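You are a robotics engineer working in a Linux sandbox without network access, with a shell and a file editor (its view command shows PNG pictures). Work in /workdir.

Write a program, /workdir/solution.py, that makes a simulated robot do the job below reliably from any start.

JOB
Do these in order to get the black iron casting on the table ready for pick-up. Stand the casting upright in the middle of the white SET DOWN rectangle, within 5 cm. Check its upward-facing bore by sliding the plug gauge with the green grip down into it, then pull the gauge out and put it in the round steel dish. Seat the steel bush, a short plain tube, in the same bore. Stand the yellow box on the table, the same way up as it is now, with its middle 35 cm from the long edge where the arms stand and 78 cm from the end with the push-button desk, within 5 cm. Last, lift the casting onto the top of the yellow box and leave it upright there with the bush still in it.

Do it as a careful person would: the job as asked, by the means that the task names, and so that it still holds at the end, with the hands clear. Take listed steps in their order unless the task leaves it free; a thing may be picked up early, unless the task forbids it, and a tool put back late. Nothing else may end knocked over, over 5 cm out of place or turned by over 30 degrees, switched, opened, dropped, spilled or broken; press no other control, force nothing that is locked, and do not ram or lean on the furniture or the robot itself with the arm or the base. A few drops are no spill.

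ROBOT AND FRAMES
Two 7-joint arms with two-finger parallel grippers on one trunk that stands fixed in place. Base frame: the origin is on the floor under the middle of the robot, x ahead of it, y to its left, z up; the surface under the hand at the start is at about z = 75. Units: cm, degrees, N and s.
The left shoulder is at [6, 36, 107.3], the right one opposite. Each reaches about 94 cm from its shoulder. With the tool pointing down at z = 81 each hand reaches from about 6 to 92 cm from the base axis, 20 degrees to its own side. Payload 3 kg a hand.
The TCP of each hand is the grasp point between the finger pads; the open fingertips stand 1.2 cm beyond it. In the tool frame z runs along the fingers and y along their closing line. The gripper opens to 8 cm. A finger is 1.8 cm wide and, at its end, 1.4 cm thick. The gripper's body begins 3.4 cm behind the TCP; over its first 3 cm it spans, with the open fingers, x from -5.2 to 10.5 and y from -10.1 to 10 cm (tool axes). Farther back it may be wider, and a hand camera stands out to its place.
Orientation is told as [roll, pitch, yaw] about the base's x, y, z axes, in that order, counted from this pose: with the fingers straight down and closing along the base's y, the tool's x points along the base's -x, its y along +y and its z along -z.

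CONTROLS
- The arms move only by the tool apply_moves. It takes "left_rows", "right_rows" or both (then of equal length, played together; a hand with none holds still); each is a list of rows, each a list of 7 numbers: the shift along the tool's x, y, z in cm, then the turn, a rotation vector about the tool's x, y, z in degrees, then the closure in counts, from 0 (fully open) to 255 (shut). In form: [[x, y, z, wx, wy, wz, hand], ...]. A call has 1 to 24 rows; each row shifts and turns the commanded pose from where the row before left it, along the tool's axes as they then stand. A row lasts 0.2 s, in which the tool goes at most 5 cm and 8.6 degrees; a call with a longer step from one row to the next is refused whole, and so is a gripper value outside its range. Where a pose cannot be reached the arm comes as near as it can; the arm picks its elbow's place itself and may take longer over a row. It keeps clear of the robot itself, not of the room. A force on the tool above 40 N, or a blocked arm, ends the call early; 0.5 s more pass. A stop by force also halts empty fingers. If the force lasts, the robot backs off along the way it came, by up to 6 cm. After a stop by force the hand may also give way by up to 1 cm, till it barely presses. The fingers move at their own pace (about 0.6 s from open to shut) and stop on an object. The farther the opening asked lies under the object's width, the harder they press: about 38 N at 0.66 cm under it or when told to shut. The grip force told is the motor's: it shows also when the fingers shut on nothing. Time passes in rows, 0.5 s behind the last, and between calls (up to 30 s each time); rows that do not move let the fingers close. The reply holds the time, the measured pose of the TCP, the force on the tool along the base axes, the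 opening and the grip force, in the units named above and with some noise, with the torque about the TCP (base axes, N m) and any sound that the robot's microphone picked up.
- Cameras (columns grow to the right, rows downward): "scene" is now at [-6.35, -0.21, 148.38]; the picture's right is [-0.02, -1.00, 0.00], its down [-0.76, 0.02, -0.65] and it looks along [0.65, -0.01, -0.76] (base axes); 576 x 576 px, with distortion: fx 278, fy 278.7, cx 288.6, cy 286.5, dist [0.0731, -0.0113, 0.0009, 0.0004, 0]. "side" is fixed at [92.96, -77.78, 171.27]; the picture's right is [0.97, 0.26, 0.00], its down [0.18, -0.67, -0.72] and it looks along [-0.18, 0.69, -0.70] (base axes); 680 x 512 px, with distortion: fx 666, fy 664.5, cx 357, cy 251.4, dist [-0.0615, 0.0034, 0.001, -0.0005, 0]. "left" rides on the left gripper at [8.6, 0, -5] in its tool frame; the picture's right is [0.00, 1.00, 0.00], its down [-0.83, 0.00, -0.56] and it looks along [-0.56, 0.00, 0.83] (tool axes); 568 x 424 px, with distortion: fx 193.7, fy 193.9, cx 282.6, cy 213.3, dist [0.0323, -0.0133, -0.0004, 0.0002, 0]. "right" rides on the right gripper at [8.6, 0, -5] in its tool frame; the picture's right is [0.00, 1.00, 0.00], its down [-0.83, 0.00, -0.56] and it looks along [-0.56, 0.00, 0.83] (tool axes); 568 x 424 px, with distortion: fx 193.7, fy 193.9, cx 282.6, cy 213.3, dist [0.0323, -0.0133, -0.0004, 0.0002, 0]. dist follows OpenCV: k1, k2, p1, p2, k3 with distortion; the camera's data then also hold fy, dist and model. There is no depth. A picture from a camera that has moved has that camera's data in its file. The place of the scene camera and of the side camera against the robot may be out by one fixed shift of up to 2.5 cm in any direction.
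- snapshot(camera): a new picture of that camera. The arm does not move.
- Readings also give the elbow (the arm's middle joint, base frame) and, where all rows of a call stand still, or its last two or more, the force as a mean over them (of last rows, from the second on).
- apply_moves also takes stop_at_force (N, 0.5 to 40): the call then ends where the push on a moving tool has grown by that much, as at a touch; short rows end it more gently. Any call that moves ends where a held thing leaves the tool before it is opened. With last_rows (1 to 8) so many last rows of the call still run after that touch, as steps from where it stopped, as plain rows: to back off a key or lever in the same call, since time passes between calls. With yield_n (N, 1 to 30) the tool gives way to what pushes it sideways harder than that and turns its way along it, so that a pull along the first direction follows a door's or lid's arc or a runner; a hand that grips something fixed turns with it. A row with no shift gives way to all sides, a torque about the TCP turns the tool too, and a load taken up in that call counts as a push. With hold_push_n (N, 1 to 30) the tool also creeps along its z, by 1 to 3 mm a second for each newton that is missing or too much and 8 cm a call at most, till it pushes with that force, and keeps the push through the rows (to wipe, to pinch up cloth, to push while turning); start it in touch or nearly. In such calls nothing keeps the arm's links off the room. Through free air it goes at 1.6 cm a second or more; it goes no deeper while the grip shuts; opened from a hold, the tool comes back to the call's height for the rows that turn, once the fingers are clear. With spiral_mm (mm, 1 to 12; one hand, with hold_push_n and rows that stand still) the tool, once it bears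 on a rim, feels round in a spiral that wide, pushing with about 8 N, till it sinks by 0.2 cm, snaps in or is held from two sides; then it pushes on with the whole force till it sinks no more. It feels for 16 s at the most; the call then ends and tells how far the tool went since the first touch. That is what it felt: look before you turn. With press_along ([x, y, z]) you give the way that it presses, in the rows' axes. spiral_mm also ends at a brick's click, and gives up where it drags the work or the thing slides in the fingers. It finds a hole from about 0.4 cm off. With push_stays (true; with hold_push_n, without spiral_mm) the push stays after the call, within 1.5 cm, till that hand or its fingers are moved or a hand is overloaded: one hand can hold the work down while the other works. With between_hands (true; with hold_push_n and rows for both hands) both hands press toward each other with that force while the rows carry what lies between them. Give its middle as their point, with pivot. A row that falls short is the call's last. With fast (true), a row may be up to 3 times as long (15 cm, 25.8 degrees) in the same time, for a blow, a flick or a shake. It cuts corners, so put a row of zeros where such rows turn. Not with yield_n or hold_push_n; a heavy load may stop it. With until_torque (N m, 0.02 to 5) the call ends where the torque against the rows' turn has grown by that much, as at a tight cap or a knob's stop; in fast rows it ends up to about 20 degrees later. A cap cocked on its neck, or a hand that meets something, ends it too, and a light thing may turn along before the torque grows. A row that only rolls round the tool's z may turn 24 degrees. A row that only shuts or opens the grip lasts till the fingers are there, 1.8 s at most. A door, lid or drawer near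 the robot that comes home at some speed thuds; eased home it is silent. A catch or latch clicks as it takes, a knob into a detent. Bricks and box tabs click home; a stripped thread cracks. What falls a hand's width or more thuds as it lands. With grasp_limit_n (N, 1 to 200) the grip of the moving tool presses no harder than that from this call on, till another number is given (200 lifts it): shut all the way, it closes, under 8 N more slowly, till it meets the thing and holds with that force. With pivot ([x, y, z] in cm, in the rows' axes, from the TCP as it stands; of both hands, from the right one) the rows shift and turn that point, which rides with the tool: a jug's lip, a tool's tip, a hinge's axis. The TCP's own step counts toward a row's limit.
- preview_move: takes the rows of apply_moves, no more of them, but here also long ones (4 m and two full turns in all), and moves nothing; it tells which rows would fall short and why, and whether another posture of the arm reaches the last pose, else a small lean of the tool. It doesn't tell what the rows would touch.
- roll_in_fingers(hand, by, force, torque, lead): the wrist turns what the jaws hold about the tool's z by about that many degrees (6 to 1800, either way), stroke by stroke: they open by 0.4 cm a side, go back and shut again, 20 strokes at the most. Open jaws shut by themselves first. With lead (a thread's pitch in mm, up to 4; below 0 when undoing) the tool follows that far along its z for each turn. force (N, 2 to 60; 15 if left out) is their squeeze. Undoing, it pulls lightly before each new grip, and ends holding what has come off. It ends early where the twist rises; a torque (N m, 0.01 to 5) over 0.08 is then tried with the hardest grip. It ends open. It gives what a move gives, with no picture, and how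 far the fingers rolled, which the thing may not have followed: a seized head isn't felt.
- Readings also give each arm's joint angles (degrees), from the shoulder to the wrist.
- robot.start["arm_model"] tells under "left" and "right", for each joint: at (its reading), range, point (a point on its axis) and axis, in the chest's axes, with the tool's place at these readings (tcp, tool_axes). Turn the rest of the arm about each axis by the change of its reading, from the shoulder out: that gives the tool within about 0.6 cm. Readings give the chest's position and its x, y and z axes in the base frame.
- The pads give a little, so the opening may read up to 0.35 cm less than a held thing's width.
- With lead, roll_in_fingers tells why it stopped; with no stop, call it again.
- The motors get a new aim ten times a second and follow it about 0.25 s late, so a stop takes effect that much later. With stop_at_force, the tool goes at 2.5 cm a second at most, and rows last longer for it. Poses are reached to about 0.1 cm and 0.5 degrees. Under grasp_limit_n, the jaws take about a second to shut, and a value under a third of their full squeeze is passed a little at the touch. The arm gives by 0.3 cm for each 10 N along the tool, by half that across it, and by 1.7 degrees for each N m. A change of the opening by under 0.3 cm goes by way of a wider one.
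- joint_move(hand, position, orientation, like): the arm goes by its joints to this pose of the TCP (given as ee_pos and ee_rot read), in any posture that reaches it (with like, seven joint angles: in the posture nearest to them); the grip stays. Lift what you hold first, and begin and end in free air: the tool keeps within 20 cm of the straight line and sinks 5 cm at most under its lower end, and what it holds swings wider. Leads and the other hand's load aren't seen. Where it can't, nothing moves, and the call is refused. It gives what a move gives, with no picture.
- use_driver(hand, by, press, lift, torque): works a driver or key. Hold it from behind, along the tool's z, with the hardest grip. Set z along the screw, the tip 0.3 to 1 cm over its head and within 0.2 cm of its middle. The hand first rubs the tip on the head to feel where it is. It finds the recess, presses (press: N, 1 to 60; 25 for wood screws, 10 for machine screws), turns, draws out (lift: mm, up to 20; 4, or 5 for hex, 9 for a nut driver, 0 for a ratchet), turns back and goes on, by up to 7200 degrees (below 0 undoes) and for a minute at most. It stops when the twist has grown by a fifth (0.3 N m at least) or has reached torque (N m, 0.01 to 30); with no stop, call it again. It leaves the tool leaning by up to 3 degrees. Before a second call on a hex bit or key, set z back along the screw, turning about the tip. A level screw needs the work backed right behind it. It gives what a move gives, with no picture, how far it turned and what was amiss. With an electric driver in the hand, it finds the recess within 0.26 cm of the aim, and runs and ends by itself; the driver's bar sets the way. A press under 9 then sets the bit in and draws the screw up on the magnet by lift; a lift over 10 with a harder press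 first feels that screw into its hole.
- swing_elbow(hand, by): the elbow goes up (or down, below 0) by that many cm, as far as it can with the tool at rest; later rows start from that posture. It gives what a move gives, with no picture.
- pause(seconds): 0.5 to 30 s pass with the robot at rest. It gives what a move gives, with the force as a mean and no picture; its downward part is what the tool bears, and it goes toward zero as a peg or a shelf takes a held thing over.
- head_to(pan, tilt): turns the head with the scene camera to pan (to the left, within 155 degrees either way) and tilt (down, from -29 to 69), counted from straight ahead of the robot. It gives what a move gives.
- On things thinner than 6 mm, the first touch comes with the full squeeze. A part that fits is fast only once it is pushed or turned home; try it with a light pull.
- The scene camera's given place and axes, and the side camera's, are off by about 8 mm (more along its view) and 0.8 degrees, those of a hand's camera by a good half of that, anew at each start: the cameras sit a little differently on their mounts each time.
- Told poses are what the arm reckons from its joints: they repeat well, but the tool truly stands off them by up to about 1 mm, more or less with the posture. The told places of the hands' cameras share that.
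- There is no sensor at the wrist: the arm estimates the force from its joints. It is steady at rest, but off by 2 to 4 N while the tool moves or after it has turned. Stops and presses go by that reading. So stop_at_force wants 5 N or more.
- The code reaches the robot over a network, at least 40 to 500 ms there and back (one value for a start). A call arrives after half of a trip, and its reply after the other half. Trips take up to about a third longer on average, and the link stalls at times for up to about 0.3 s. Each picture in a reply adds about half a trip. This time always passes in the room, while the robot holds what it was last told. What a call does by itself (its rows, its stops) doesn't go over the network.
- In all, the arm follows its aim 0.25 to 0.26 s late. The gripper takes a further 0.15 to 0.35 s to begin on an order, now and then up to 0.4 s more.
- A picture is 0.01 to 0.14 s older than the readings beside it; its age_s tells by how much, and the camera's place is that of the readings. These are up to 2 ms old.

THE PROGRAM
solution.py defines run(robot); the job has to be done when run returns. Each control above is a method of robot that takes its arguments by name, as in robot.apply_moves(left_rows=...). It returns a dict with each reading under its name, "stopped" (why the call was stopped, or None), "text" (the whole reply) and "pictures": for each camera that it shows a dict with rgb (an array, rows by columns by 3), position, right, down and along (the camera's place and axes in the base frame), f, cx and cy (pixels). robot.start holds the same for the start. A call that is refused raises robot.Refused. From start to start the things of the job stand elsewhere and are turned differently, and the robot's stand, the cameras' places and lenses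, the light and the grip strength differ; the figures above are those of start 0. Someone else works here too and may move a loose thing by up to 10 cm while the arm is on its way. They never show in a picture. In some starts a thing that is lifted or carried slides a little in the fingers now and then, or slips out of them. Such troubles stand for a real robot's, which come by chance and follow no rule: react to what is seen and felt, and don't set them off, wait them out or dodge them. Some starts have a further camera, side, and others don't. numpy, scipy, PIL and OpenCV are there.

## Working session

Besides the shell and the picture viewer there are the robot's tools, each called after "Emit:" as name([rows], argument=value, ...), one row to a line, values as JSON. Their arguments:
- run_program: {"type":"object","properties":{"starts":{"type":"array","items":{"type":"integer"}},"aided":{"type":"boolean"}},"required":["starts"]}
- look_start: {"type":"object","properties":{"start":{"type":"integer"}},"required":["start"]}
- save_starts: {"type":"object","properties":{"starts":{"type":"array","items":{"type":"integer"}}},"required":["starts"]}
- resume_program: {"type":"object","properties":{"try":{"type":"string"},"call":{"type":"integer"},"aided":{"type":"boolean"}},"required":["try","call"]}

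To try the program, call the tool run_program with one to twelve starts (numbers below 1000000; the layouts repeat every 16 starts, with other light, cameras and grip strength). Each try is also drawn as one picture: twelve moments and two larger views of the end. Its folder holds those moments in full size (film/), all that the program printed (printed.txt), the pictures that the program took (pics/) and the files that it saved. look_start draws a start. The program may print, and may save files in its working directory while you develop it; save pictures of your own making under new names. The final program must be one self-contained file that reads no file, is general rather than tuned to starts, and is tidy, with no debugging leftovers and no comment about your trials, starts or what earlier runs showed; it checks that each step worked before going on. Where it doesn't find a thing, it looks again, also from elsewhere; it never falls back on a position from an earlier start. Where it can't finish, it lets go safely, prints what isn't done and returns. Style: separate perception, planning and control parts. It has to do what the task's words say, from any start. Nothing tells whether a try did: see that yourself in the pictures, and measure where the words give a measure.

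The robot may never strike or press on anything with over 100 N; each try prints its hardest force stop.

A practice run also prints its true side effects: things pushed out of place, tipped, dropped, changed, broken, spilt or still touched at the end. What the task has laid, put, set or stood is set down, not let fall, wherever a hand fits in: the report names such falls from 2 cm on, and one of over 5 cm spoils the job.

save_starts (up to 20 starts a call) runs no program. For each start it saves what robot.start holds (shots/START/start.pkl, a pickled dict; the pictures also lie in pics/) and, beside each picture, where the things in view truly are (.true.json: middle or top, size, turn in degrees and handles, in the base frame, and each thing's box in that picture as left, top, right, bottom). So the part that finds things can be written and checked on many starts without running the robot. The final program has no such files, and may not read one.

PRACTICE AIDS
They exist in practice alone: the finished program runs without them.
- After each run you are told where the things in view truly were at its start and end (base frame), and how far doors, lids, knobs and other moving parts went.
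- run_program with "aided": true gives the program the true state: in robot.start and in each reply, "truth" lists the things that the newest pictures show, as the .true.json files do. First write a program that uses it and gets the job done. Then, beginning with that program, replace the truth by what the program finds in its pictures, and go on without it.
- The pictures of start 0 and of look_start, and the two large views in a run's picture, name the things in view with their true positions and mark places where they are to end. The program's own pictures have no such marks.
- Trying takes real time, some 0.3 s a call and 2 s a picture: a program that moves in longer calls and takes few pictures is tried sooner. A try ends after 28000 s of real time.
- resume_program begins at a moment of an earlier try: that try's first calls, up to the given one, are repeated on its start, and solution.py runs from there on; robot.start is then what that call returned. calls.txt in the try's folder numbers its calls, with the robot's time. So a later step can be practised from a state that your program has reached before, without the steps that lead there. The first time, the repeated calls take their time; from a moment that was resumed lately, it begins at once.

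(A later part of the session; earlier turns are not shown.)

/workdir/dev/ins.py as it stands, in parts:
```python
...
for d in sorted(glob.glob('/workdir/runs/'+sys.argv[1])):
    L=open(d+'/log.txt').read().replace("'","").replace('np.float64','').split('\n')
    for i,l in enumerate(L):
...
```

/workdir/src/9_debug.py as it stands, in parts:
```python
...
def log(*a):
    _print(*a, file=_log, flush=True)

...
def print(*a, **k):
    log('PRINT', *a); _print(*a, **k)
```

Emit:
run_program(starts=[100,101,102,103,104,105,106,107])

```text
start 100: the program ran to its end; ended at 436 s after 249 calls; force stops 0; side effects: none; picture: runs/034_start100/film.png
truly, at the start (base frame, cm): iron casting middle [36.1, -23.7, 79.9], turned 27.0 degrees; fixture table set-down area top [61.0, 17.0, 75.0], turned 180.0 degrees; plug gauge middle [44.5, 17.2, 80.2], turned -153.0 degrees; bore top [33.1, -25.6, 76.2], turned 27.0 degrees; steel parts dish middle [37.5, 30.6, 77.1], turned -178.0 degrees; steel bush middle [71.7, -6.2, 77.6], turned 110.0 degrees; yellow box middle [71.9, -29.0, 85.8], turned -1.0 degrees; fixture table top [83.0, 3.0, 75.0], turned 180.0 degrees
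truly, at the end (base frame, cm): iron casting middle [61.0, -19.5, 101.5], turned -91.0 degrees; fixture table set-down area top [61.0, 17.0, 75.0], turned 180.0 degrees; plug gauge middle [37.4, 30.6, 81.6], turned -77.0 degrees; bore top [60.7, -16.0, 97.8], turned -91.0 degrees; steel parts dish middle [37.5, 30.6, 77.1], turned -178.0 degrees; steel bush middle [60.6, -15.9, 100.4], turned -164.0 degrees; yellow box middle [60.1, -19.9, 85.8], turned -1.0 degrees; fixture table top [83.0, 3.0, 75.0], turned 180.0 degrees; outer green start button middle [57.5, 48.7, 81.8], slid to -0.0 (shut 0.0, open 0.4); blue reset button middle [63.5, 48.7, 81.8], slid to -0.0 (shut 0.0, open 0.4); red emergency stop middle [70.5, 48.7, 83.6], slid to 0.0 (shut 0.0, open 0.8)
truly, parts that move: outer green start button slides from 0 (shut) to 4 (open) mm: -0 at the start, -0 to -0 on the way, -0 at the end; blue reset button slides from 0 (shut) to 4 (open) mm: -0 at the start, -0 to -0 on the way, -0 at the end; red emergency stop slides from 0 (shut) to 8 (open) mm: 0 at the start, 0 to 0 on the way, 0 at the end; power switch turns from 0 (shut) to 90 (open) degrees: 90 at the start, 90 to 90 on the way, 90 at the end; inner green start button slides from 0 (shut) to 4 (open) mm: -0 at the start, -0 to -0 on the way, -0 at the end; pressure knob turns from 0 (shut) to 240 (open) degrees: 150 at the start, 150 to 150 on the way, 150 at the end
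The job is done.

start 101: the program ran to its end; ended at 990 s after 475 calls; force stops 0; side effects: none; picture: runs/034_start101/film.png
truly, at the start (base frame, cm): iron casting middle [46.3, 7.2, 79.9], turned -100.0 degrees; fixture table set-down area top [61.0, 22.0, 75.0], turned 180.0 degrees; plug gauge middle [34.0, 2.5, 80.2], turned -103.0 degrees; bore top [46.5, 10.7, 76.2], turned -100.0 degrees; steel parts dish middle [32.4, 25.5, 77.1], turned -91.0 degrees; steel bush middle [78.3, 3.0, 77.6], turned 69.0 degrees; yellow box middle [81.4, -34.9, 85.8], turned 180.0 degrees; fixture table top [83.0, 8.0, 75.0], turned 180.0 degrees
truly, at the end (base frame, cm): iron casting middle [59.1, -14.6, 101.5], turned -89.0 degrees; fixture table set-down area top [61.0, 22.0, 75.0], turned 180.0 degrees; plug gauge middle [32.3, 25.5, 81.6], turned -43.0 degrees; bore top [58.6, -11.1, 97.8], turned -89.0 degrees; steel parts dish middle [32.4, 25.5, 77.1], turned -91.0 degrees; steel bush middle [58.6, -11.1, 100.4], turned 15.0 degrees; yellow box middle [59.9, -14.5, 85.8], turned -180.0 degrees; fixture table top [83.0, 8.0, 75.0], turned 180.0 degrees; outer green start button middle [57.5, 53.7, 81.8], slid to -0.0 (shut 0.0, open 0.4); blue reset button middle [63.5, 53.7, 81.8], slid to -0.0 (shut 0.0, open 0.4)
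truly, parts that move: outer green start button slides from 0 (shut) to 4 (open) mm: -0 at the start, -0 to -0 on the way, -0 at the end; blue reset button slides from 0 (shut) to 4 (open) mm: -0 at the start, -0 to -0 on the way, -0 at the end; red emergency stop slides from 0 (shut) to 8 (open) mm: 0 at the start, 0 to 0 on the way, 0 at the end; marking punch slides from 0 (shut) to 52 (open) mm: 0 at the start, 0 to 0 on the way, 0 at the end; power switch turns from 0 (shut) to 90 (open) degrees: 90 at the start, 90 to 90 on the way, 90 at the end; pressure knob turns from 0 (shut) to 240 (open) degrees: 150 at the start, 150 to 150 on the way, 150 at the end; inner green start button slides from 0 (shut) to 4 (open) mm: -0 at the start, -0 to -0 on the way, -0 at the end
  aside gauge [33.95  2.54 75.    0.  ] [array([33.95, -5.46, 75.  ,  0.  ])]
  STOP t322 seat_bush
Setback: stopped in row 1 (left hand): the held thing left the tool; the commanded pose is now the measured one
  MOVED seat_bush bush [78.28  3.01 75.    0.  ] -> [71.12  3.22 75.    0.  ] t419
  STOP t453 seat_bush
Setback: stopped in row 8 (left hand): the held thing left the tool; the commanded pose is now the measured one
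Setback: the hand met something on its way down to the bush
The job is done.

start 102: the program ran to its end; ended at 525 s after 249 calls; force stops 0; side effects: none; picture: runs/034_start102/film.png
truly, at the start (base frame, cm): iron casting middle [43.0, -6.2, 79.9], turned -90.0 degrees; fixture table set-down area top [61.0, 12.0, 75.0], turned 180.0 degrees; plug gauge middle [50.4, 16.0, 80.2], turned -73.0 degrees; bore top [42.6, -2.7, 76.2], turned -90.0 degrees; steel parts dish middle [34.1, 26.5, 77.1], turned -142.0 degrees; steel bush middle [68.5, -4.2, 77.6], turned -22.0 degrees; yellow box middle [73.0, -27.2, 85.8], turned 0.0 degrees; fixture table top [83.0, -2.0, 75.0], turned 180.0 degrees
truly, at the end (base frame, cm): iron casting middle [60.7, -24.9, 101.5], turned -90.0 degrees; fixture table set-down area top [61.0, 12.0, 75.0], turned 180.0 degrees; plug gauge middle [33.9, 26.5, 81.6], turned -26.0 degrees; bore top [60.3, -21.4, 97.8], turned -90.0 degrees; steel parts dish middle [34.1, 26.5, 77.1], turned -142.0 degrees; steel bush middle [60.3, -21.4, 100.4], turned 113.0 degrees; yellow box middle [59.7, -24.9, 85.8], turned -1.0 degrees; fixture table top [83.0, -2.0, 75.0], turned 180.0 degrees; outer green start button middle [57.5, 43.7, 81.8], slid to -0.0 (shut 0.0, open 0.4); blue reset button middle [63.5, 43.7, 81.8], slid to -0.0 (shut 0.0, open 0.4); red emergency stop middle [70.5, 43.7, 83.6], slid to 0.0 (shut 0.0, open 0.8)
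truly, parts that move: outer green start button slides from 0 (shut) to 4 (open) mm: -0 at the start, -0 to -0 on the way, -0 at the end; blue reset button slides from 0 (shut) to 4 (open) mm: -0 at the start, -0 to -0 on the way, -0 at the end; red emergency stop slides from 0 (shut) to 8 (open) mm: 0 at the start, 0 to 0 on the way, 0 at the end; power switch turns from 0 (shut) to 90 (open) degrees: 90 at the start, 90 to 90 on the way, 90 at the end; pressure knob turns from 0 (shut) to 240 (open) degrees: 150 at the start, 150 to 150 on the way, 150 at the end; inner green start button slides from 0 (shut) to 4 (open) mm: -0 at the start, -0 to -0 on the way, -0 at the end
The job is done.

start 103: the program ran to its end; ended at 404 s after 246 calls; force stops 0; side effects: none; picture: runs/034_start103/film.png
truly, at the start (base frame, cm): iron casting middle [44.9, -9.5, 79.9], turned 142.0 degrees; fixture table set-down area top [56.0, 12.0, 75.0], turned -180.0 degrees; plug gauge middle [43.0, 16.0, 80.2], turned -154.0 degrees; bore top [47.9, -11.3, 76.2], turned 142.0 degrees; steel parts dish middle [37.7, 41.4, 77.1], turned -42.0 degrees; steel bush middle [61.2, -10.3, 77.6], turned -88.0 degrees; yellow box middle [68.0, -27.8, 85.8], turned 0.0 degrees; fixture table top [78.0, -2.0, 75.0], turned -180.0 degrees
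truly, at the end (base frame, cm): iron casting middle [55.7, -24.6, 101.5], turned 89.0 degrees; fixture table set-down area top [56.0, 12.0, 75.0], turned -180.0 degrees; plug gauge middle [37.8, 41.5, 81.6], turned 131.0 degrees; bore top [56.1, -28.1, 97.8], turned 89.0 degrees; steel parts dish middle [37.7, 41.4, 77.1], turned -42.0 degrees; steel bush middle [56.0, -28.0, 100.4], turned -149.0 degrees; yellow box middle [54.9, -24.6, 85.8], turned -1.0 degrees; fixture table top [78.0, -2.0, 75.0], turned -180.0 degrees; outer green start button middle [52.5, 43.7, 81.8], slid to -0.0 (shut 0.0, open 0.4); blue reset button middle [58.5, 43.7, 81.8], slid to -0.0 (shut 0.0, open 0.4); red emergency stop middle [65.5, 43.7, 83.6], slid to 0.0 (shut 0.0, open 0.8); power switch middle [72.5, 43.7, 82.4], turned to 90.0 degrees (shut 0.0, open 90.0)
truly, parts that move: outer green start button slides from 0 (shut) to 4 (open) mm: -0 at the start, -0 to -0 on the way, -0 at the end; blue reset button slides from 0 (shut) to 4 (open) mm: -0 at the start, -0 to -0 on the way, -0 at the end; red emergency stop slides from 0 (shut) to 8 (open) mm: 0 at the start, 0 to 0 on the way, 0 at the end; power switch turns from 0 (shut) to 90 (open) degrees: 90 at the start, 90 to 90 on the way, 90 at the end; inner green start button slides from 0 (shut) to 4 (open) mm: -0 at the start, -0 to -0 on the way, -0 at the end
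The job is done.

start 104: the program ran to its end; ended at 532 s after 331 calls; force stops 1, the hardest at 40 N; side effects: none; picture: runs/034_start104/film.png
truly, at the start (base frame, cm): iron casting middle [48.2, -22.1, 79.9], turned -63.0 degrees; fixture table set-down area top [66.0, 17.0, 75.0], turned 180.0 degrees; plug gauge middle [53.0, 12.1, 80.2], turned 135.0 degrees; bore top [46.3, -19.2, 76.2], turned -63.0 degrees; steel parts dish middle [48.0, 30.8, 77.1], turned 91.0 degrees; steel bush middle [70.6, -8.5, 77.6], turned 40.0 degrees; yellow box middle [84.4, -37.0, 85.8], turned 91.0 degrees; fixture table top [88.0, 3.0, 75.0], turned 180.0 degrees
truly, at the end (base frame, cm): iron casting middle [64.4, -19.1, 101.5], turned -61.0 degrees; fixture table set-down area top [66.0, 17.0, 75.0], turned 180.0 degrees; plug gauge middle [48.5, 30.6, 81.6], turned -166.0 degrees; bore top [62.4, -16.2, 97.8], turned -61.0 degrees; steel parts dish middle [48.0, 30.8, 77.1], turned 91.0 degrees; steel bush middle [62.4, -16.3, 100.4], turned 144.0 degrees; yellow box middle [64.8, -20.1, 85.8], turned 89.0 degrees; fixture table top [88.0, 3.0, 75.0], turned 180.0 degrees; outer green start button middle [62.5, 48.7, 81.8], slid to -0.0 (shut 0.0, open 0.4); blue reset button middle [68.5, 48.7, 81.8], slid to -0.0 (shut 0.0, open 0.4)
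truly, parts that move: outer green start button slides from 0 (shut) to 4 (open) mm: -0 at the start, -0 to -0 on the way, -0 at the end; blue reset button slides from 0 (shut) to 4 (open) mm: -0 at the start, -0 to -0 on the way, -0 at the end; red emergency stop slides from 0 (shut) to 8 (open) mm: 0 at the start, 0 to 0 on the way, 0 at the end; power switch turns from 0 (shut) to 90 (open) degrees: 90 at the start, 90 to 90 on the way, 90 at the end; marking punch slides from 0 (shut) to 52 (open) mm: 0 at the start, 0 to 0 on the way, 0 at the end
  STOP t89 casting_to_area
Setback: stopped in row 6 (left hand): the force on the tool passed its limit at 40 N (the readings are from after the stop); the
The job is done.

start 105: the program ran to its end; ended at 1525 s after 996 calls; force stops 2, the hardest at 40 N; side effects: casting was dropped, not set down; iron casting was let fall 11 cm into its place; picture: runs/034_start105/film.png
truly, at the start (base frame, cm): iron casting middle [36.9, -3.8, 79.9], turned 178.0 degrees; fixture table set-down area top [56.0, 22.0, 75.0], turned 180.0 degrees; plug gauge middle [45.7, 19.5, 80.2], turned -179.0 degrees; bore top [40.4, -3.5, 76.2], turned 178.0 degrees; steel parts dish middle [38.4, 41.8, 77.1], turned -133.0 degrees; steel bush middle [54.3, -3.5, 77.6], turned -121.0 degrees; yellow box middle [68.0, -19.1, 85.8], turned 0.0 degrees; fixture table top [78.0, 8.0, 75.0], turned 180.0 degrees
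truly, at the end (base frame, cm): iron casting middle [47.4, -19.8, 79.9], turned 139.0 degrees; fixture table set-down area top [56.0, 22.0, 75.0], turned 180.0 degrees; plug gauge middle [45.7, 19.5, 80.2], turned -179.0 degrees; bore top [50.4, -21.8, 76.2], turned 139.0 degrees; steel parts dish middle [38.4, 41.8, 77.1], turned -133.0 degrees; steel bush middle [54.3, -3.5, 77.6], turned -121.0 degrees; yellow box middle [68.0, -19.1, 85.8], turned 0.0 degrees; fixture table top [78.0, 8.0, 75.0], turned 180.0 degrees; outer green start button middle [52.5, 53.7, 81.8], slid to -0.0 (shut 0.0, open 0.4); blue reset button middle [58.5, 53.7, 81.8], slid to -0.0 (shut 0.0, open 0.4); red emergency stop middle [65.5, 53.7, 83.6], slid to 0.0 (shut 0.0, open 0.8)
truly, parts that move: outer green start button slides from 0 (shut) to 4 (open) mm: -0 at the start, -0 to -0 on the way, -0 at the end; blue reset button slides from 0 (shut) to 4 (open) mm: -0 at the start, -0 to -0 on the way, -0 at the end; red emergency stop slides from 0 (shut) to 8 (open) mm: 0 at the start, 0 to 0 on the way, 0 at the end
 68.04 -19.07  75.    -0.08] []
Setback: the box is in the way, and there is no place for it
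  aside box [ 68.03 -19.09  75.     0.01] []
Setback: the box is in the way, and there is no place for it
  aside box [ 68.03 -19.07  75.    -0.12] []
Setback: the box is in the way, and there is no place for it
  aside box [ 68.04 -19.06  75.     0.01] []
Setback: the box is in the way, and there is no place for it
  aside box [ 68.04 -19.14  75.    -0.05] []
Setback: the box is in the way, and there is no place for it
  aside box [ 68.03 -19.07  75.    -0.12] []
Setback: the box is in the way, and there is no place for it
  aside box [ 68.01 -19.04  75.    -0.07] []
Setback: the box is in the way, and there is no place for it
  aside box [ 68.05 -19.06  75.    -0.13] []
Setback: the box is in the way, and there is no place for it
  aside box [ 68.03 -19.09  75.    -0.13] []
Setback: the box is in the way, and there is no place for it
  aside box [ 68.05 -19.11  75.     0.01] []
Setback: the box is in the way, and there is no place for it
  aside box [ 68.03 -19.12  75.    -0.11] []
Setback: the box is in the way, and there is no place for it
  aside box [ 68.05 -19.11  75.    -0.1 ] []
Setback: the box is in the way, and there is no place for it
  aside box [ 68.01 -19.1   75.    -0.05] []
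Setback: the box is in the way, and there is no place for it
  aside box [ 68.05 -19.08  75.    -0.11] []
Setback: the box is in the way, and there is no place for it
  aside box [ 68.03 -19.08  75.    -0.03] []
Setback: the box is in the way, and there is no place for it
  aside box [ 68.04 -19.09  75.    -0.13] []
Setback: the box is in the way, and there is no place for it
  aside box [ 68.07 -19.06  75.    -0.01] []
Setback: the box is in the way, and there is no place for it
  aside box [ 68.03 -19.07  75.    -0.14] []
Setback: the box is in the way, and there is no place for it
  aside box [ 68.05 -19.08  75.    -0.  ] []
Setback: the box is in the way, and there is no place for it
  aside box [ 68.04 -19.05  75.    -0.05] []
Setback: the box is in the way, and there is no place for it
  aside box [ 68.04 -19.1   75.    -0.06] []
Setback: the box is in the way, and there is no place for it
  aside box [ 68.03 -19.05  75.    -0.04] []
Setback: the box is in the way, and there is no place for it
Not done: standing the casting in the rectangle; checking the bore; putting the gauge in the dish; seating the bush; standing the box in its place; lifting the casting onto the box

start 106: the program ran to its end; ended at 1055 s after 619 calls; force stops 0; side effects: none; picture: runs/034_start106/film.png
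truly, at the start (base frame, cm): iron casting middle [46.0, -18.0, 79.9], turned 29.0 degrees; fixture table set-down area top [61.0, 22.0, 75.0], turned -180.0 degrees; plug gauge middle [50.7, 7.9, 80.2], turned 46.0 degrees; bore top [43.1, -20.1, 76.2], turned 29.0 degrees; steel parts dish middle [40.1, 26.6, 77.1], turned 42.0 degrees; steel bush middle [61.0, -9.2, 77.6], turned 58.0 degrees; yellow box middle [69.4, -35.1, 85.8], turned 88.0 degrees; fixture table top [83.0, 8.0, 75.0], turned -180.0 degrees
truly, at the end (base frame, cm): iron casting middle [59.7, -14.2, 101.5], turned 118.0 degrees; fixture table set-down area top [61.0, 22.0, 75.0], turned -180.0 degrees; plug gauge middle [40.2, 26.6, 81.6], turned -46.0 degrees; bore top [61.7, -17.1, 97.8], turned 118.0 degrees; steel parts dish middle [40.1, 26.6, 77.1], turned 42.0 degrees; steel bush middle [61.9, -17.1, 100.4], turned -2.0 degrees; yellow box middle [60.0, -15.1, 85.8], turned 88.0 degrees; fixture table top [83.0, 8.0, 75.0], turned -180.0 degrees; outer green start button middle [57.5, 53.7, 81.8], slid to -0.0 (shut 0.0, open 0.4); blue reset button middle [63.5, 53.7, 81.8], slid to -0.0 (shut 0.0, open 0.4)
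truly, parts that move: outer green start button slides from 0 (shut) to 4 (open) mm: -0 at the start, -0 to -0 on the way, -0 at the end; blue reset button slides from 0 (shut) to 4 (open) mm: -0 at the start, -0 to -0 on the way, -0 at the end; red emergency stop slides from 0 (shut) to 8 (open) mm: 0 at the start, 0 to 0 on the way, 0 at the end; marking punch slides from 0 (shut) to 52 (open) mm: 0 at the start, 0 to 0 on the way, 0 at the end; power switch turns from 0 (shut) to 90 (open) degrees: 90 at the start, 90 to 90 on the way, 90 at the end; pressure knob turns from 0 (shut) to 240 (open) degrees: 150 at the start, 150 to 150 on the way, 150 at the end; inner green start button slides from 0 (shut) to 4 (open) mm: -0 at the start, -0 to -0 on the way, -0 at the end
  aside box [ 69.13 -35.19  75.    88.11] [array([ 75.13, -35.19,  75.  ,  88.11])]
  STOP t201 check_bore
Setback: stopped in row 8 (left hand): the held thing left the tool; the commanded pose is now the measured one
Setback: the bush is not where it was
  STOP t597 seat_bush
Setback: stopped in row 7 (right hand): the held thing left the tool; the commanded pose is now the measured one
  STOP t729 seat_bush
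Setback: stopped in row 16 (left hand): the held thing left the tool; the commanded pose is now the measured one
The job is done.

start 107: the program ran to its end; ended at 393 s after 249 calls; force stops 0; side effects: none; picture: runs/034_start107/film.png
truly, at the start (base frame, cm): iron casting middle [49.4, -5.0, 79.9], turned -96.0 degrees; fixture table set-down area top [61.0, 17.0, 75.0], turned -180.0 degrees; plug gauge middle [39.8, 5.9, 80.2], turned 63.0 degrees; bore top [49.4, -1.5, 76.2], turned -96.0 degrees; steel parts dish middle [33.2, 25.6, 77.1], turned 96.0 degrees; steel bush middle [76.1, 1.4, 77.6], turned -154.0 degrees; yellow box middle [73.0, -27.2, 85.8], turned 0.0 degrees; fixture table top [83.0, 3.0, 75.0], turned -180.0 degrees
truly, at the end (base frame, cm): iron casting middle [60.7, -19.9, 101.5], turned -90.0 degrees; fixture table set-down area top [61.0, 17.0, 75.0], turned -180.0 degrees; plug gauge middle [33.4, 25.6, 81.6], turned 109.0 degrees; bore top [60.3, -16.4, 97.8], turned -90.0 degrees; steel parts dish middle [33.2, 25.6, 77.1], turned 96.0 degrees; steel bush middle [60.3, -16.3, 100.4], turned -108.0 degrees; yellow box middle [60.0, -19.9, 85.8], turned -1.0 degrees; fixture table top [83.0, 3.0, 75.0], turned -180.0 degrees; outer green start button middle [57.5, 48.7, 81.8], slid to -0.0 (shut 0.0, open 0.4); blue reset button middle [63.5, 48.7, 81.8], slid to -0.0 (shut 0.0, open 0.4); red emergency stop middle [70.5, 48.7, 83.6], slid to 0.0 (shut 0.0, open 0.8)
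truly, parts that move: outer green start button slides from 0 (shut) to 4 (open) mm: -0 at the start, -0 to -0 on the way, -0 at the end; blue reset button slides from 0 (shut) to 4 (open) mm: -0 at the start, -0 to -0 on the way, -0 at the end; red emergency stop slides from 0 (shut) to 8 (open) mm: 0 at the start, 0 to 0 on the way, 0 at the end; power switch turns from 0 (shut) to 90 (open) degrees: 90 at the start, 90 to 90 on the way, 90 at the end; pressure knob turns from 0 (shut) to 240 (open) degrees: 150 at the start, 150 to 150 on the way, 150 at the end; inner green start button slides from 0 (shut) to 4 (open) mm: -0 at the start, -0 to -0 on the way, -0 at the end
The job is done.
```

```bash
cd /workdir; n=$(grep -n "STEP casting_to_area" runs/034_start105/log.txt | head -1 | cut -d: -f1); sed -n "$((n-8)),$((n+50))p" runs/034_start105/log.txt | sed "s/'//g; s/np.float64//g; s/array//g" | cut -c1-420
```

```text
confirmed [right] -> (0.9, [([ 65.31, -20.55, 118.83,  30.  ,  -4.  ]), ([ 65.31, -20.55, 118.83,  30.  ,  -4.  ])]) (0.0s)
   t46 travel (r, [65.35, -20.55, 118.84], [30.0, -4.0], F, [1, 0, 0], w, 7.99, 0, q, [-3, 13, 21, 84, -6, 88, -12]) 
likeliest [box, box] -> (0.83, ([ 68.06, -19.09,  75.  ,   0.16])) (2.1s)
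likeliest [casting, casting] -> (1.97, ([ 40.43,  -3.47,  75.  , 178.85])) (2.0s)
likeliest [dish, dish] -> (1.44, ([38.35, 41.8 , 75.  , -0.39])) (0.5s)
likeliest [gauge, gauge] -> (1.17, ([45.71, 19.47, 75.  ,  0.  ])) (2.8s)
likeliest [bush, bush] -> (1.38, ([54.33, -3.48, 75.  ,  0.  ])) (2.2s)
survey [] -> None (12.9s)
STEP casting_to_area
confirmed [right] -> (0.3, [([ 42., -44., 113.,  40.,   0.]), ([ 42., -44., 113.,  40.,   0.])]) (0.0s)
   t59 travel (r, [42.0, -43.96, 112.96], [40.0, 0.0], F, [-1, 0, 1], w, 7.99, 0, q, [-16, -34, 3, 143, 2, 71, -54]) 
   t60 swing right [ 42. -44. 113.  40.   0.] [-16 -34   3 143   2  71 -54] -> [  2 -35 -12 143  -7  72 -46] 1.3s
casting_carries [] -> (36, Carry(cost=(6.898976773720067), grips={left: ([-0.3,  4.5,  8.4,  0. , 28. ]), right: ([  5. ,  -3.5,   4.2, 180. ,  22. ])}, postures={left: ([  29.07,   19.46,   16.4 ,   95.31,   13.82,   86.61, -138.92]), right: ([ 94.6 , -23.6 , -34.84, 144.75, -42.84,  52.24,  88.23])}, height=(88.5), goal=([ 53.95,  24.88,  75.  , 300.  ]), blockers=[])) (2.9s)
   t67 swing right [ 33.25   0.17 105.   358.85  22.  ] [  2 -35 -12 143  -7  72 -46] -> [ 95 -24 -35 145 -43  52  88] 7.0s
   t70 swing left [ 43.45  -8.03 105.   178.85  28.  ] [ 10 -31   2 140   1  70 -34] -> [  28   20   18   95   13   86 -139] 3.3s
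   t72 set_opening (l, [43.46, -8.02, 104.99], [179.0, 28.0], F, [-3, 3, 4], w, 3.8, 0, q, [28, 20, 18, 95, 13, 87, -138]) (r, [33.27, 0.16, 104.98], [359.0, 22.0], F, [-1, 1, 0], w, 3.83, 0, q, [95, -24, -35, 145, -43, 52, 88]) 
   t74 travel (l, [40.63, -7.92, 92.44], [179.0, 28.0], F, [-3, 2, 2], w, 3.8, 0, q, [28, 24, 19, 108, 13, 69, -141]) (r, [35.5, 0.12, 88.22], [359.0, 22.0], F, [-2, 0, 0], w, 3.83, 0, q, [89, 6, -38, 148, -47, 19, 96]) 
likeliest [casting, casting] -> (0.62, ([ 40.3 ,  -3.45,  75.  , 178.84])) (0.1s)
likeliest [casting, casting] -> (0.68, ([ 40.58,  -3.59,  75.  , 178.3 ])) (0.1s)
   t75 travel (l, [40.52, -7.95, 92.41], [179.0, 28.0], F, [-4, 0, 2], w, 3.8, 0, q, [28, 24, 19, 108, 13, 69, -141]) (r, [35.7, 0.11, 88.23], [358.0, 22.0], F, [-2, 0, -2], w, 3.83, 0, q, [89, 6, -39, 148, -46, 19, 96]) 
   t78 feel (l, [40.51, -7.98, 88.41], [179.0, 28.0], F, [1, 2, 2], w, 3.8, 0, q, [29, 28, 19, 109, 12, 65, -141]) (r, [35.6, 0.01, 84.21], [358.0, 22.0], F, [0, 1, 3], w, 3.83, 0, q, [92, 15, -42, 148, -46, 11, 98]) 
likeliest [casting, casting] -> (0.62, ([ 40.27,  -3.45,  75.  , 178.02])) (0.1s)
likeliest [casting, casting] -> (0.69, ([ 40.6 ,  -3.62,  75.  , 178.27])) (0.1s)
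   t79 travel (l, [40.47, -7.98, 88.42], [178.0, 28.0], F, [1, 1, 1], w, 3.8, 0, q, [29, 28, 19, 109, 12, 65, -142]) (r, [35.7, 0.03, 84.23], [358.0, 22.0], F, [1, 1, 3], w, 3.83, 0, q, [92, 15, -42, 148, -46, 11, 98]) 
   t82 feel (l, [40.42, -7.95, 83.47], [178.0, 28.0], F, [0, 0, 3], w, 3.8, 0, q, [31, 33, 17, 109, 12, 60, -143]) (r, [35.7, 0.05, 79.28], [358.0, 22.0], F, [0, 1, 0], w, 3.83, 0, q, [91, 26, -41, 146, -45, 2, 102]) 
   t86 set_opening (l, [40.4, -8.1, 83.48], [178.0, 28.0], F, [1, -6, 1], w, 1.6, 6, q, [31, 33, 17, 109, 12, 60, -143]) (r, [35.67, 0.19, 79.27], [358.0, 22.0], F, [0, 4, -1], w, 1.91, 6, q, [91, 26, -40, 145, -45, 2, 102]) 
   t87 travel (l, [40.4, -8.1, 83.48], [178.0, 28.0], F, [0, -1, 1], w, 1.6, 6, q, [31, 33, 17, 109, 12, 60, -143]) (r, [35.67, 0.19, 79.27], [358.0, 22.0], F, [0, 1, -1], w, 1.91, 6, q, [91, 26, -40, 145, -45, 2, 102]) 
   t89 set_opening (l, [40.41, -8.1, 83.48], [178.0, 28.0], F, [0, -1, 0], w, 1.6, 20, q, [31, 33, 17, 109, 12, 60, -143]) (r, [35.67, 0.19, 79.27], [358.0, 22.0], F, [0, -3, 0], w, 1.91, 18, q, [91, 26, -40, 145, -45, 2, 102]) 
   t92 move_casting (l, [40.15, -8.09, 85.8], [178.0, 28.0], F, [-3, -5, -20], w, 1.58, 19, q, [30, 31, 18, 109, 12, 62, -142]) (r, [35.81, 0.19, 81.77], [358.0, 22.0], F, [5, 7, -20], w, 1.89, 18, q, [91, 20, -41, 146, -45, 7, 100]) 
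   t93 move_casting (l, [40.11, -7.86, 90.58], [178.0, 28.0], F, [2, -1, -1], w, 0.0, 16, q, [29, 26, 19, 109, 13, 67, -142]) (r, [35.77, 0.23, 86.58], [358.0, 22.0], F, [2, -1, -1], w, 0.0, 16, q, [92, 10, -41, 148, -46, 16, 97]) stopped in row 5 (left hand): the force on the tool passed its limit at 40 N (the readings are from after the stop); the commanded pose is now the measured one
PRINT   STOP t93 casting_to_area
PRINT Setback: stopped in row 5 (left hand): the force on the tool passed its limit at 40 N (the readings are from after the stop); the
   t95 set_opening (l, [40.1, -7.79, 90.03], [178.0, 28.0], F, [0, -1, 1], w, 3.29, 0, q, [29, 26, 19, 110, 13, 66, -142]) (r, [35.71, 0.26, 86.53], [358.0, 22.0], F, [0, -2, -2], w, 3.29, 0, q, [92, 10, -41, 148, -46, 16, 97]) 
   t98 travel (l, [43.81, -7.91, 106.11], [178.0, 28.0], F, [0, 0, 1], w, 3.29, 0, q, [26, 20, 20, 94, 12, 88, -139]) (r, [32.73, 0.3, 102.91], [358.0, 22.0], F, [0, 0, -1], w, 3.29, 0, q, [94, -21, -34, 146, -44, 49, 90]) 
STEP survey
confirmed [left] -> (0.7, [([ 43.88,  -8.  , 107.  , 177.89,  28.1 ]), ([ 43.88,  -8.  , 107.  , 177.89,  28.1 ])]) (0.0s)
   t99 travel (l, [43.79, -7.89, 106.43], [178.0, 28.0], F, [0, 1, 2], w, 3.29, 0, q, [26, 20, 20, 93, 13, 89, -139]) 
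   t102 swing left [ 44.  28. 113. -45.   0.] [  26   20   20   93   13   89 -139] -> [ 10 -30   1 140   1  70 -34] 3.3s
confirmed [right] -> (0.8, [([ 34.6 ,  -8.54, 107.  , 358.28,   0.  ]), ([ 34.6 ,  -8.54, 107.  , 358.28,   0.  ])]) (0.0s)
   t104 travel (r, [34.49, -8.48, 106.97], [358.0, 0.0], F, [1, 1, -1], w, 3.29, 0, q, [94, -38, -45, 144, -28, 67, 68]) 
   t107 swing right [ 42. -44. 113.  40.   0.] [ 94 -38 -45 144 -28  67  68] -> [  2 -35 -12 143  -7  72 -46] 3.5s
confirmed [left] -> (0.4, [([ 42.  ,  25.03, 107.  ,  70.  ,   0.  ]), ([ 42.  ,  25.03, 107.  ,  70.  ,   0.  ])]) (0.0s)
   t111 travel (l, [42.0, 25.14, 106.89], [70.0, 0.0], F, [4, 1, -3], w, 3.29, 0, q, [-10, -33, 24, 148, 15, 63, 75]) 
confirmed [left] -> (0.3, [([ 42.  ,  22.03, 107.  ,   0.  , -10.  ]), ([ 42.  ,  22.03, 107.  ,   0.  , -10.  ])]) (0.0s)
   t114 travel (l, [42.0, 22.05, 106.96], [0.0, -10.0], F, [1, 0, -4], w, 3.29, 0, q, [4, -23, 14, 140, 9, 72, 14]) 
confirmed [left] -> (0.5, [([ 48.  ,  20.03, 107.  , -90.  ,   0.  ]), ([ 48.  ,  20.03, 107.  , -90.  ,   0.  ])]) (0.0s)
   t118 travel (l, [48.0, 20.04, 106.99], [-90.0, 0.0], F, [0, 0, -2], w, 3.29, 0, q, [17, -17, 4, 137, 1, 59, -70]) 
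confirmed [left] -> (0.3, [([  51.  ,   17.03,  107.  , -165.  ,    0.  ]), ([  51.  ,   17.03,  107.  , -165.  ,    0.  ])]) (0.0s)
   t121 travel (l, [51.04, 17.01, 107.0], [-165.0, 0.0], F, [0, 0, 1], w, 3.29, 0, q, [25, -10, -2, 130, -1, 60, -142]) 
confirmed [left] -> (0.2, [([ 44.,  28., 113., -45.,   0.]), ([ 44.,  28., 113., -45.,   0.])]) (0.0s)
   t125 travel (l, [43.97, 28.04, 112.9], [-45.0, 0.0], F, [2, -1, -1], w, 3.29, 0, q, [5, -31, 6, 140, 3, 70, -36]) 
   t126 swing left [ 44.  28. 113. -45.   0.] [  5 -31   6 140   3  70 -36] -> [ 11 -31   1 140   0  70 -34] 1.0s
confirmed [right] -> (0.7, [([ 42.  ,   4.03, 107.  , -45.  ,   0.  ]), ([ 42.  ,   4.03, 107.  , -45.  ,   0.  ])]) (0.0s)
   t130 travel (r, [41.98, 4.07, 106.97], [-45.0, 0.0], F, [-1, -2, -1], w, 3.29, 0, q, [3, -2, 44, 120, 2, 61, 92]) 
confirmed [right] -> (0.3, [([ 40.  ,   0.03, 107.  ,  10.  ,  -5.  ]), ([ 40.  ,   0.03, 107.  ,  10.  ,  -5.  ])]) (0.0s)
   t132 travel (r, [39.94, -0.02, 107.02], [10.0, -5.0], F, [2, 3, -2], w, 3.29, 0, q, [6, -8, 38, 126, 9, 66, 29]) 
confirmed [right] -> (0.4, [([ 46.  ,   2.03, 107.  ,  90.  ,   0.  ]), ([ 46.  ,   2.03, 107.  ,  90.  ,   0.  ])]) (0.0s)
   t135 travel (r, [46.06, 2.08, 107.02], [90.0, 0.0], F, [0, -3, -3], w, 3.29, 0, q, [9, 1, 35, 118, -1, 62, -46]) 
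confirmed [right] -> (0.4, [([ 48.  ,   7.03, 107.  , 165.  ,   0.  ]), ([ 48.  ,   7.03, 107.  , 165.  ,   0.  ])]) (0.0s)
```

View /workdir/runs/034_start105/film.png

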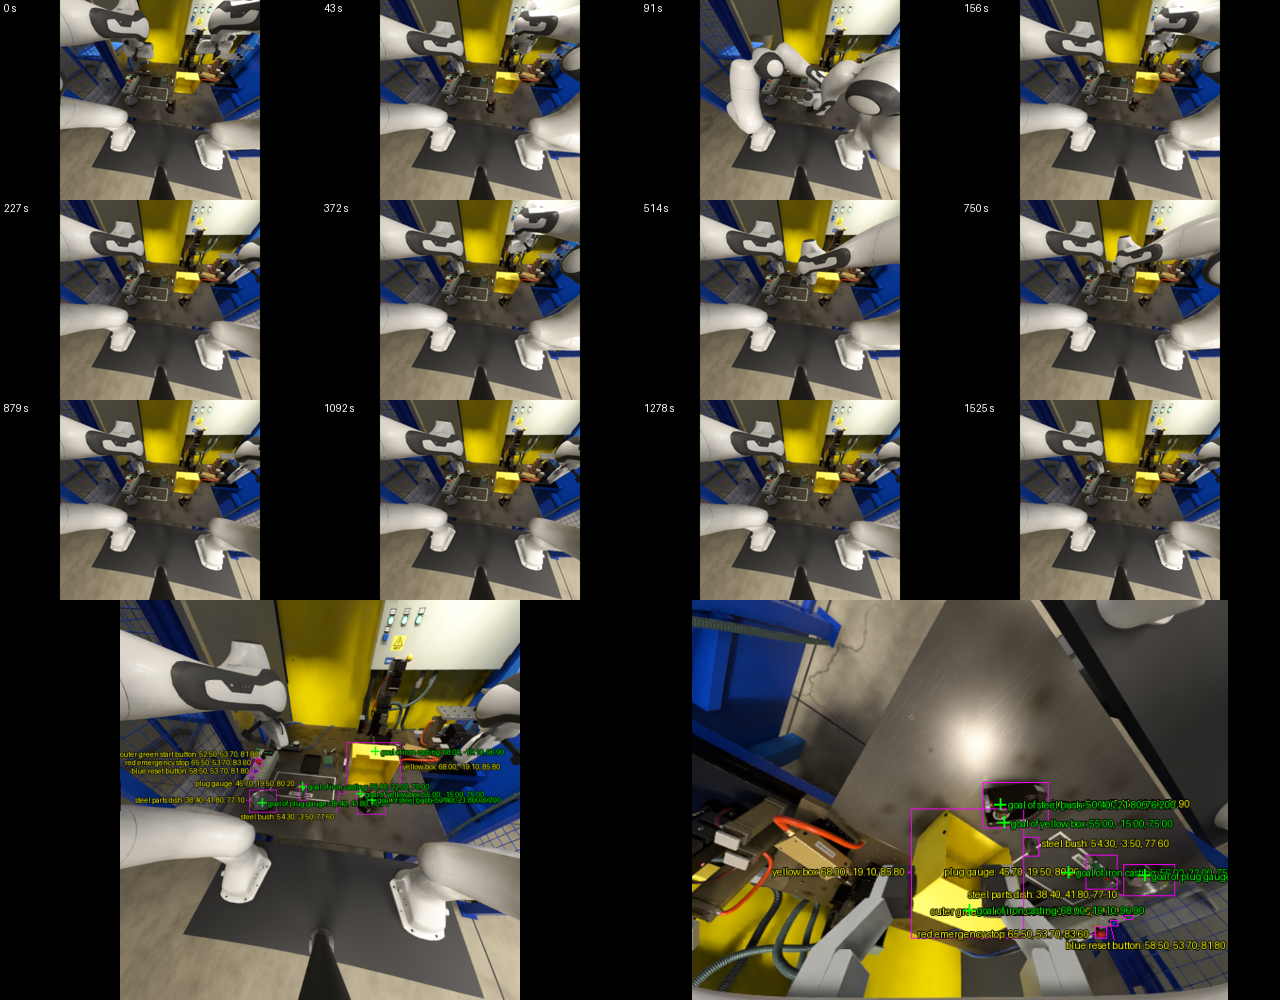

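```bash
cd /workdir; for d in runs/03[1-4]*; do echo -n "$(basename $d): "; python - "$d" <<'E'
import re,sys
out=[]
for l in open(sys.argv[1]+'/log.txt'):
    if ' set_opening ' in l:
        m=re.findall(r"'w', ([\d.]+), (\d+)",l)
        if m and int(m[0][1])>9: out.append('/'.join(x[1] for x in m))
print(' '.join(out[:12]))
E
done; grep -n -E "move_casting|close_gently|set_opening|PRINT Set" runs/034_start105/log.txt | sed "s/'//g; s/q, \[[^]]*\]//g" | cut -c1-260 | sed -n 7,30p
```

```text
031_start10: 42 42/42 42 42 42 42 31 31 43 42/41
031_start11: 10/9 32/32 32 32 25 25 32 32/32
031_start12: 43/43 43 43 43 44 43 43 43 43 43 43 43
031_start13: 24/25 26 26 26 20 20 26 25/26 26/26
031_start14: 27/29 27/30 30 30 23
031_start15: 44/43 43 42 32 32 43 10/6 38/41
031_start5: 22 22/22 22 21 18 18 22 21/22
031_start6: 10/10 33/33 33 33 25 26 33 32/33
031_start7: 24/23 24 24 18 18 24 21/23
031_start9: 26/27 27 27 20 20 27 27/27
032_start12: 43/43 43 44 43 43 43 34 33 43 43/43
032_start13: 26/26 26/26 25 26 20 20 26 26/26
032_start14: 30/30 30 30 23 23 30 30/30
032_start17: 24 24/24 24 24 17 17 24 23/24
032_start26: 29 26/29 29/29 29 29 21 21 29 26/29 26/29 26/29
032_start28: 42/41 42 41 32 31 41 41/41
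033_start18: 39/38 39 39 30 30 39 39/38
033_start19: 23 23/23 23 23 19 18 23 23/23
033_start20: 42/42 42 42 42 42 31 32 41 42/42 42/42
033_start26: 29 26/29 29 29 29 29 28 29 22 23 29 29/28
033_start29: 27/26 26 26 20 20 26 25/26
033_start33: 38 38/38 38 38 30 29 37 38/35
033_start42: 23 23/23 23 23 17 16 23 23/23
033_start44: 34/34 34 34 26 26 34 30/32
034_start100: 27/28 27 27 19 18 28 27/27
034_start101: 27 26/28 27 27 27 27 28 20 19 27 27/27
034_start102: 23/23 23 24 18 18 23 22/23
034_start103: 33/33 33 33 26 25 32 30/33
034_start104: 29/27 30/29 30 30 23 23 30 29/29
034_start105: 20/18 20/20
034_start106: 40 40/40 40 40 40 40 40 40 40 40 40 30
034_start107: 31/28 30 31 21 22 31 30/31
62:   t95 set_opening (l, [40.1, -7.79, 90.03], [178.0, 28.0], F, [0, -1, 1], w, 3.29, 0, ) (r, [35.71, 0.26, 86.53], [358.0, 22.0], F, [0, -2, -2], w, 3.29, 0, ) 
108:   t172 set_opening (l, [38.08, -2.42, 104.98], [338.0, 22.0], F, [1, -2, -3], w, 3.8, 0, ) (r, [44.62, -13.79, 105.0], [158.0, 28.0], F, [2, -2, -1], w, 3.8, 0, ) 
118:   t186 set_opening (l, [40.26, -3.28, 79.23], [336.0, 22.0], F, [-3, -2, 1], w, 1.93, 6, ) (r, [41.65, -12.68, 83.49], [157.0, 28.0], F, [-3, -4, 2], w, 1.6, 6, ) 
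120:   t189 set_opening (l, [40.25, -3.27, 79.23], [336.0, 22.0], F, [-2, 0, 1], w, 1.91, 20, ) (r, [41.65, -12.68, 83.49], [157.0, 28.0], F, [0, 2, 2], w, 1.6, 20, ) 
121:   t191 move_casting (l, [40.51, -3.36, 81.84], [336.0, 22.0], F, [0, -2, -17], w, 1.91, 20, ) (r, [41.6, -12.68, 86.34], [157.0, 28.0], F, [-2, 2, -17], w, 1.6, 20, ) 
122:   t193 move_casting (l, [40.37, -3.31, 92.79], [336.0, 22.0], F, [-2, -2, -15], w, 1.89, 20, ) (r, [41.53, -12.63, 96.79], [157.0, 28.0], F, [-3, 5, -20], w, 1.6, 20, ) 
123:   t194 move_casting (l, [40.43, -3.35, 93.33], [336.0, 23.0], F, [-3, 0, 0], w, 0.0, 15, ) (r, [41.56, -12.42, 96.88], [157.0, 28.0], F, [2, 1, 1], w, 0.52, 1, ) stopped in row 2 (right hand): the force on the tool passed its limit at 40 N (the readings a
125:PRINT Setback: stopped in row 2 (right hand): the force on the tool passed its limit at 40 N (the readings are from after the stop); th
126:   t196 set_opening (l, [40.43, -3.35, 93.28], [336.0, 23.0], F, [-2, 0, 0], w, 3.29, 0, ) (r, [41.57, -12.44, 96.79], [157.0, 28.0], F, [2, 0, 0], w, 3.29, 0, ) 
172:PRINT Setback: the box is in the way, and there is no place for it
211:PRINT Setback: the box is in the way, and there is no place for it
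250:PRINT Setback: the box is in the way, and there is no place for it
289:PRINT Setback: the box is in the way, and there is no place for it
328:PRINT Setback: the box is in the way, and there is no place for it
367:PRINT Setback: the box is in the way, and there is no place for it
406:PRINT Setback: the box is in the way, and there is no place for it
445:PRINT Setback: the box is in the way, and there is no place for it
484:PRINT Setback: the box is in the way, and there is no place for it
523:PRINT Setback: the box is in the way, and there is no place for it
562:PRINT Setback: the box is in the way, and there is no place for it
601:PRINT Setback: the box is in the way, and there is no place for it
640:PRINT Setback: the box is in the way, and there is no place for it
679:PRINT Setback: the box is in the way, and there is no place for it
718:PRINT Setback: the box is in the way, and there is no place for it
```

```bash
cd /workdir; for d in runs/02[2-9]* runs/03*; do [ -f $d/log.txt ] && grep -B1 -E "move_casting.*(stopped|fell)" $d/log.txt | grep -v "^--" | sed "s/'//g; s/q, \[[^]]*\]//g; s/the commanded pose.*//; s/(the readings are.*//; s/move_casting//" | cut -c1-290 | sed "s#^#$(basename $d) #"; done
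```

```text
022_start12    t57 set_opening (l, [47.9, -19.01, 79.27], [253.0, 22.0], F, [2, -1, 1], w, 1.9, 43, ) (r, [38.59, -21.68, 83.42], [73.0, 28.0], F, [-4, 2, 0], w, 1.6, 43, ) 
022_start12    t59  (l, [47.81, -19.25, 80.18], [253.0, 23.0], F, [-1, -1, 2], w, 2.14, 0, ) (r, [38.44, -21.82, 83.76], [72.0, 28.0], F, [-2, -6, -15], w, 1.6, 43, ) stopped in row 5 (right hand): the force on the tool passed its limit at 40 N 
025_start12    t316 set_opening (l, [74.84, 28.4, 79.26], [270.0, 28.0], F, [0, 0, 0], w, 1.9, 39, ) (r, [66.7, 23.18, 83.38], [90.0, 42.0], F, [2, 2, 0], w, 1.6, 43, ) 
025_start12    t319  (l, [74.99, 28.51, 80.17], [270.0, 28.0], F, [2, 1, -22], w, 1.9, 40, ) (r, [66.71, 23.32, 85.79], [90.0, 42.0], F, [2, 0, 0], w, 2.35, 0, ) stopped in row 6 (left hand): the force on the tool passed its limit at 40 N 
031_start12    t101  (l, [75.06, 28.78, 92.06], [270.0, 22.0], F, [8, 0, -30], w, 1.9, 43, ) (r, [66.73, 23.17, 96.91], [90.0, 28.0], F, [-10, -4, 1], w, 1.6, 43, ) 
031_start12    t102  (l, [75.01, 28.77, 86.73], [270.0, 22.0], F, [-3, -5, -18], w, 1.87, 44, ) (r, [66.8, 23.27, 91.19], [91.0, 28.0], F, [3, 5, -9], w, 1.58, 43, ) stopped in row 5 (left hand): the force on the tool passed its limit at 40 N 
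031_start13    t470  (l, [65.42, 30.62, 107.97], [271.0, 14.0], F, [1, -2, -20], w, 1.6, 26, ) (r, [57.27, 25.31, 103.7], [449.0, 28.0], F, [-3, 2, -13], w, 1.91, 27, ) 
031_start13    t471  (l, [65.27, 29.05, 107.94], [272.0, 14.0], F, [-1, -4, -17], w, 1.6, 26, ) (r, [57.23, 23.84, 103.66], [452.0, 28.0], F, [-1, 5, -17], w, 1.9, 26, ) stopped in row 5 (right hand): the force on the tool passed its limit at 40 N 
031_start14    t91 set_opening (l, [42.87, -2.62, 79.27], [276.0, 22.0], F, [0, 2, 0], w, 1.91, 27, ) (r, [35.35, -8.62, 83.42], [97.0, 28.0], F, [-1, -2, 0], w, 1.6, 29, ) 
031_start14    t93  (l, [42.65, -2.59, 80.41], [277.0, 23.0], F, [0, -2, -16], w, 1.91, 27, ) (r, [35.18, -8.42, 84.91], [97.0, 27.0], F, [-1, 2, -17], w, 1.6, 30, ) stopped in row 6 (right hand): the force on the tool passed its limit at 40 N 
032_start13    t102  (l, [37.51, -0.92, 96.85], [285.0, 42.0], F, [3, -2, -16], w, 1.6, 26, ) (r, [30.71, -7.3, 92.66], [463.0, 28.0], F, [-2, 4, -18], w, 1.92, 26, ) 
032_start13    t106  (l, [49.16, 12.15, 96.79], [278.0, 42.0], F, [2, 0, -15], w, 1.6, 25, ) (r, [41.66, 6.52, 92.61], [458.0, 28.0], F, [1, 4, -17], w, 1.89, 26, ) stopped in row 14 (right hand): the force on the tool passed its limit at 40 N 
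032_start26    t153  (l, [49.11, -20.76, 82.16], [209.0, 28.0], F, [-2, -1, -16], w, 1.89, 27, ) (r, [40.84, -16.08, 86.3], [29.0, 20.0], F, [1, 0, -17], w, 1.6, 29, ) 
032_start26    t155  (l, [49.25, -20.82, 85.01], [209.0, 28.0], F, [0, 0, -1], w, 2.21, 0, ) (r, [40.78, -16.08, 87.64], [29.0, 20.0], F, [-4, 0, -19], w, 1.66, 29, ) stopped in row 4 (right hand): the force on the tool passed its limit at 40 N 
032_start26 PRINT Setback: stopped in row 4 (right hand): the force on the tool passed its limit at 40 N 
032_start26    t156  (l, [49.22, -20.69, 84.26], [209.0, 28.0], F, [0, 0, -1], w, 0.0, 23, ) (r, [40.59, -16.03, 88.6], [29.0, 20.0], F, [-3, -3, -21], w, 1.68, 29, ) stopped in row 1 (right hand): the force on the tool passed its limit at 40 N 
032_start26    t509 set_opening (l, [63.6, 25.35, 79.22], [300.0, 28.0], F, [2, 0, 0], w, 1.89, 26, ) (r, [59.2, 16.83, 83.42], [120.0, 28.0], F, [0, 1, -1], w, 1.6, 29, ) 
032_start26    t512  (l, [63.63, 25.31, 82.23], [300.0, 28.0], F, [0, 1, 0], w, 0.0, 20, ) (r, [59.09, 16.63, 85.84], [120.0, 28.0], F, [0, -3, -20], w, 1.62, 29, ) stopped in row 7 (left hand): the held thing left the tool; 
032_start26    t609  (l, [63.68, 25.08, 82.18], [300.0, 28.0], F, [0, 0, -18], w, 1.89, 26, ) (r, [59.25, 16.64, 86.36], [120.0, 28.0], F, [-2, 0, -14], w, 1.6, 29, ) 
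032_start26    t611  (l, [63.52, 25.11, 86.67], [301.0, 28.0], F, [-1, 0, 1], w, 0.0, 0, ) (r, [59.57, 16.6, 91.39], [120.0, 28.0], F, [-1, 1, 1], w, 2.21, 0, ) stopped in row 6 (left hand): the force on the tool passed its limit at 40 N 
033_start20    t606 set_opening (l, [62.48, 22.5, 83.46], [300.0, 28.0], F, [1, 0, 2], w, 1.6, 42, ) (r, [57.97, 14.09, 79.31], [479.0, 28.0], F, [2, 0, -1], w, 1.9, 42, ) 
033_start20    t608  (l, [62.54, 22.44, 85.87], [300.0, 28.0], F, [0, 2, -21], w, 1.6, 42, ) (r, [58.15, 14.14, 82.33], [479.0, 28.0], F, [1, 0, 0], w, 0.0, 32, ) stopped in row 7 (right hand): the held thing left the tool; 
034_start104    t87  (l, [50.43, -17.11, 86.3], [296.0, 20.0], F, [-1, 2, -17], w, 1.6, 29, ) (r, [45.46, -25.51, 82.25], [477.0, 28.0], F, [2, 1, -15], w, 1.9, 27, ) 
034_start104    t89  (l, [50.31, -16.89, 90.58], [296.0, 19.0], F, [-2, 6, -18], w, 1.71, 29, ) (r, [45.63, -25.58, 88.64], [476.0, 28.0], F, [1, 2, 2], w, 2.05, 0, ) stopped in row 6 (left hand): the force on the tool passed its limit at 40 N 
034_start105    t92  (l, [40.15, -8.09, 85.8], [178.0, 28.0], F, [-3, -5, -20], w, 1.58, 19, ) (r, [35.81, 0.19, 81.77], [358.0, 22.0], F, [5, 7, -20], w, 1.89, 18, ) 
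034_start105    t93  (l, [40.11, -7.86, 90.58], [178.0, 28.0], F, [2, -1, -1], w, 0.0, 16, ) (r, [35.77, 0.23, 86.58], [358.0, 22.0], F, [2, -1, -1], w, 0.0, 16, ) stopped in row 5 (left hand): the force on the tool passed its limit at 40 N 
034_start105    t193  (l, [40.37, -3.31, 92.79], [336.0, 22.0], F, [-2, -2, -15], w, 1.89, 20, ) (r, [41.53, -12.63, 96.79], [157.0, 28.0], F, [-3, 5, -20], w, 1.6, 20, ) 
034_start105    t194  (l, [40.43, -3.35, 93.33], [336.0, 23.0], F, [-3, 0, 0], w, 0.0, 15, ) (r, [41.56, -12.42, 96.88], [157.0, 28.0], F, [2, 1, 1], w, 0.52, 1, ) stopped in row 2 (right hand): the force on the tool passed its limit at 40 N 
```

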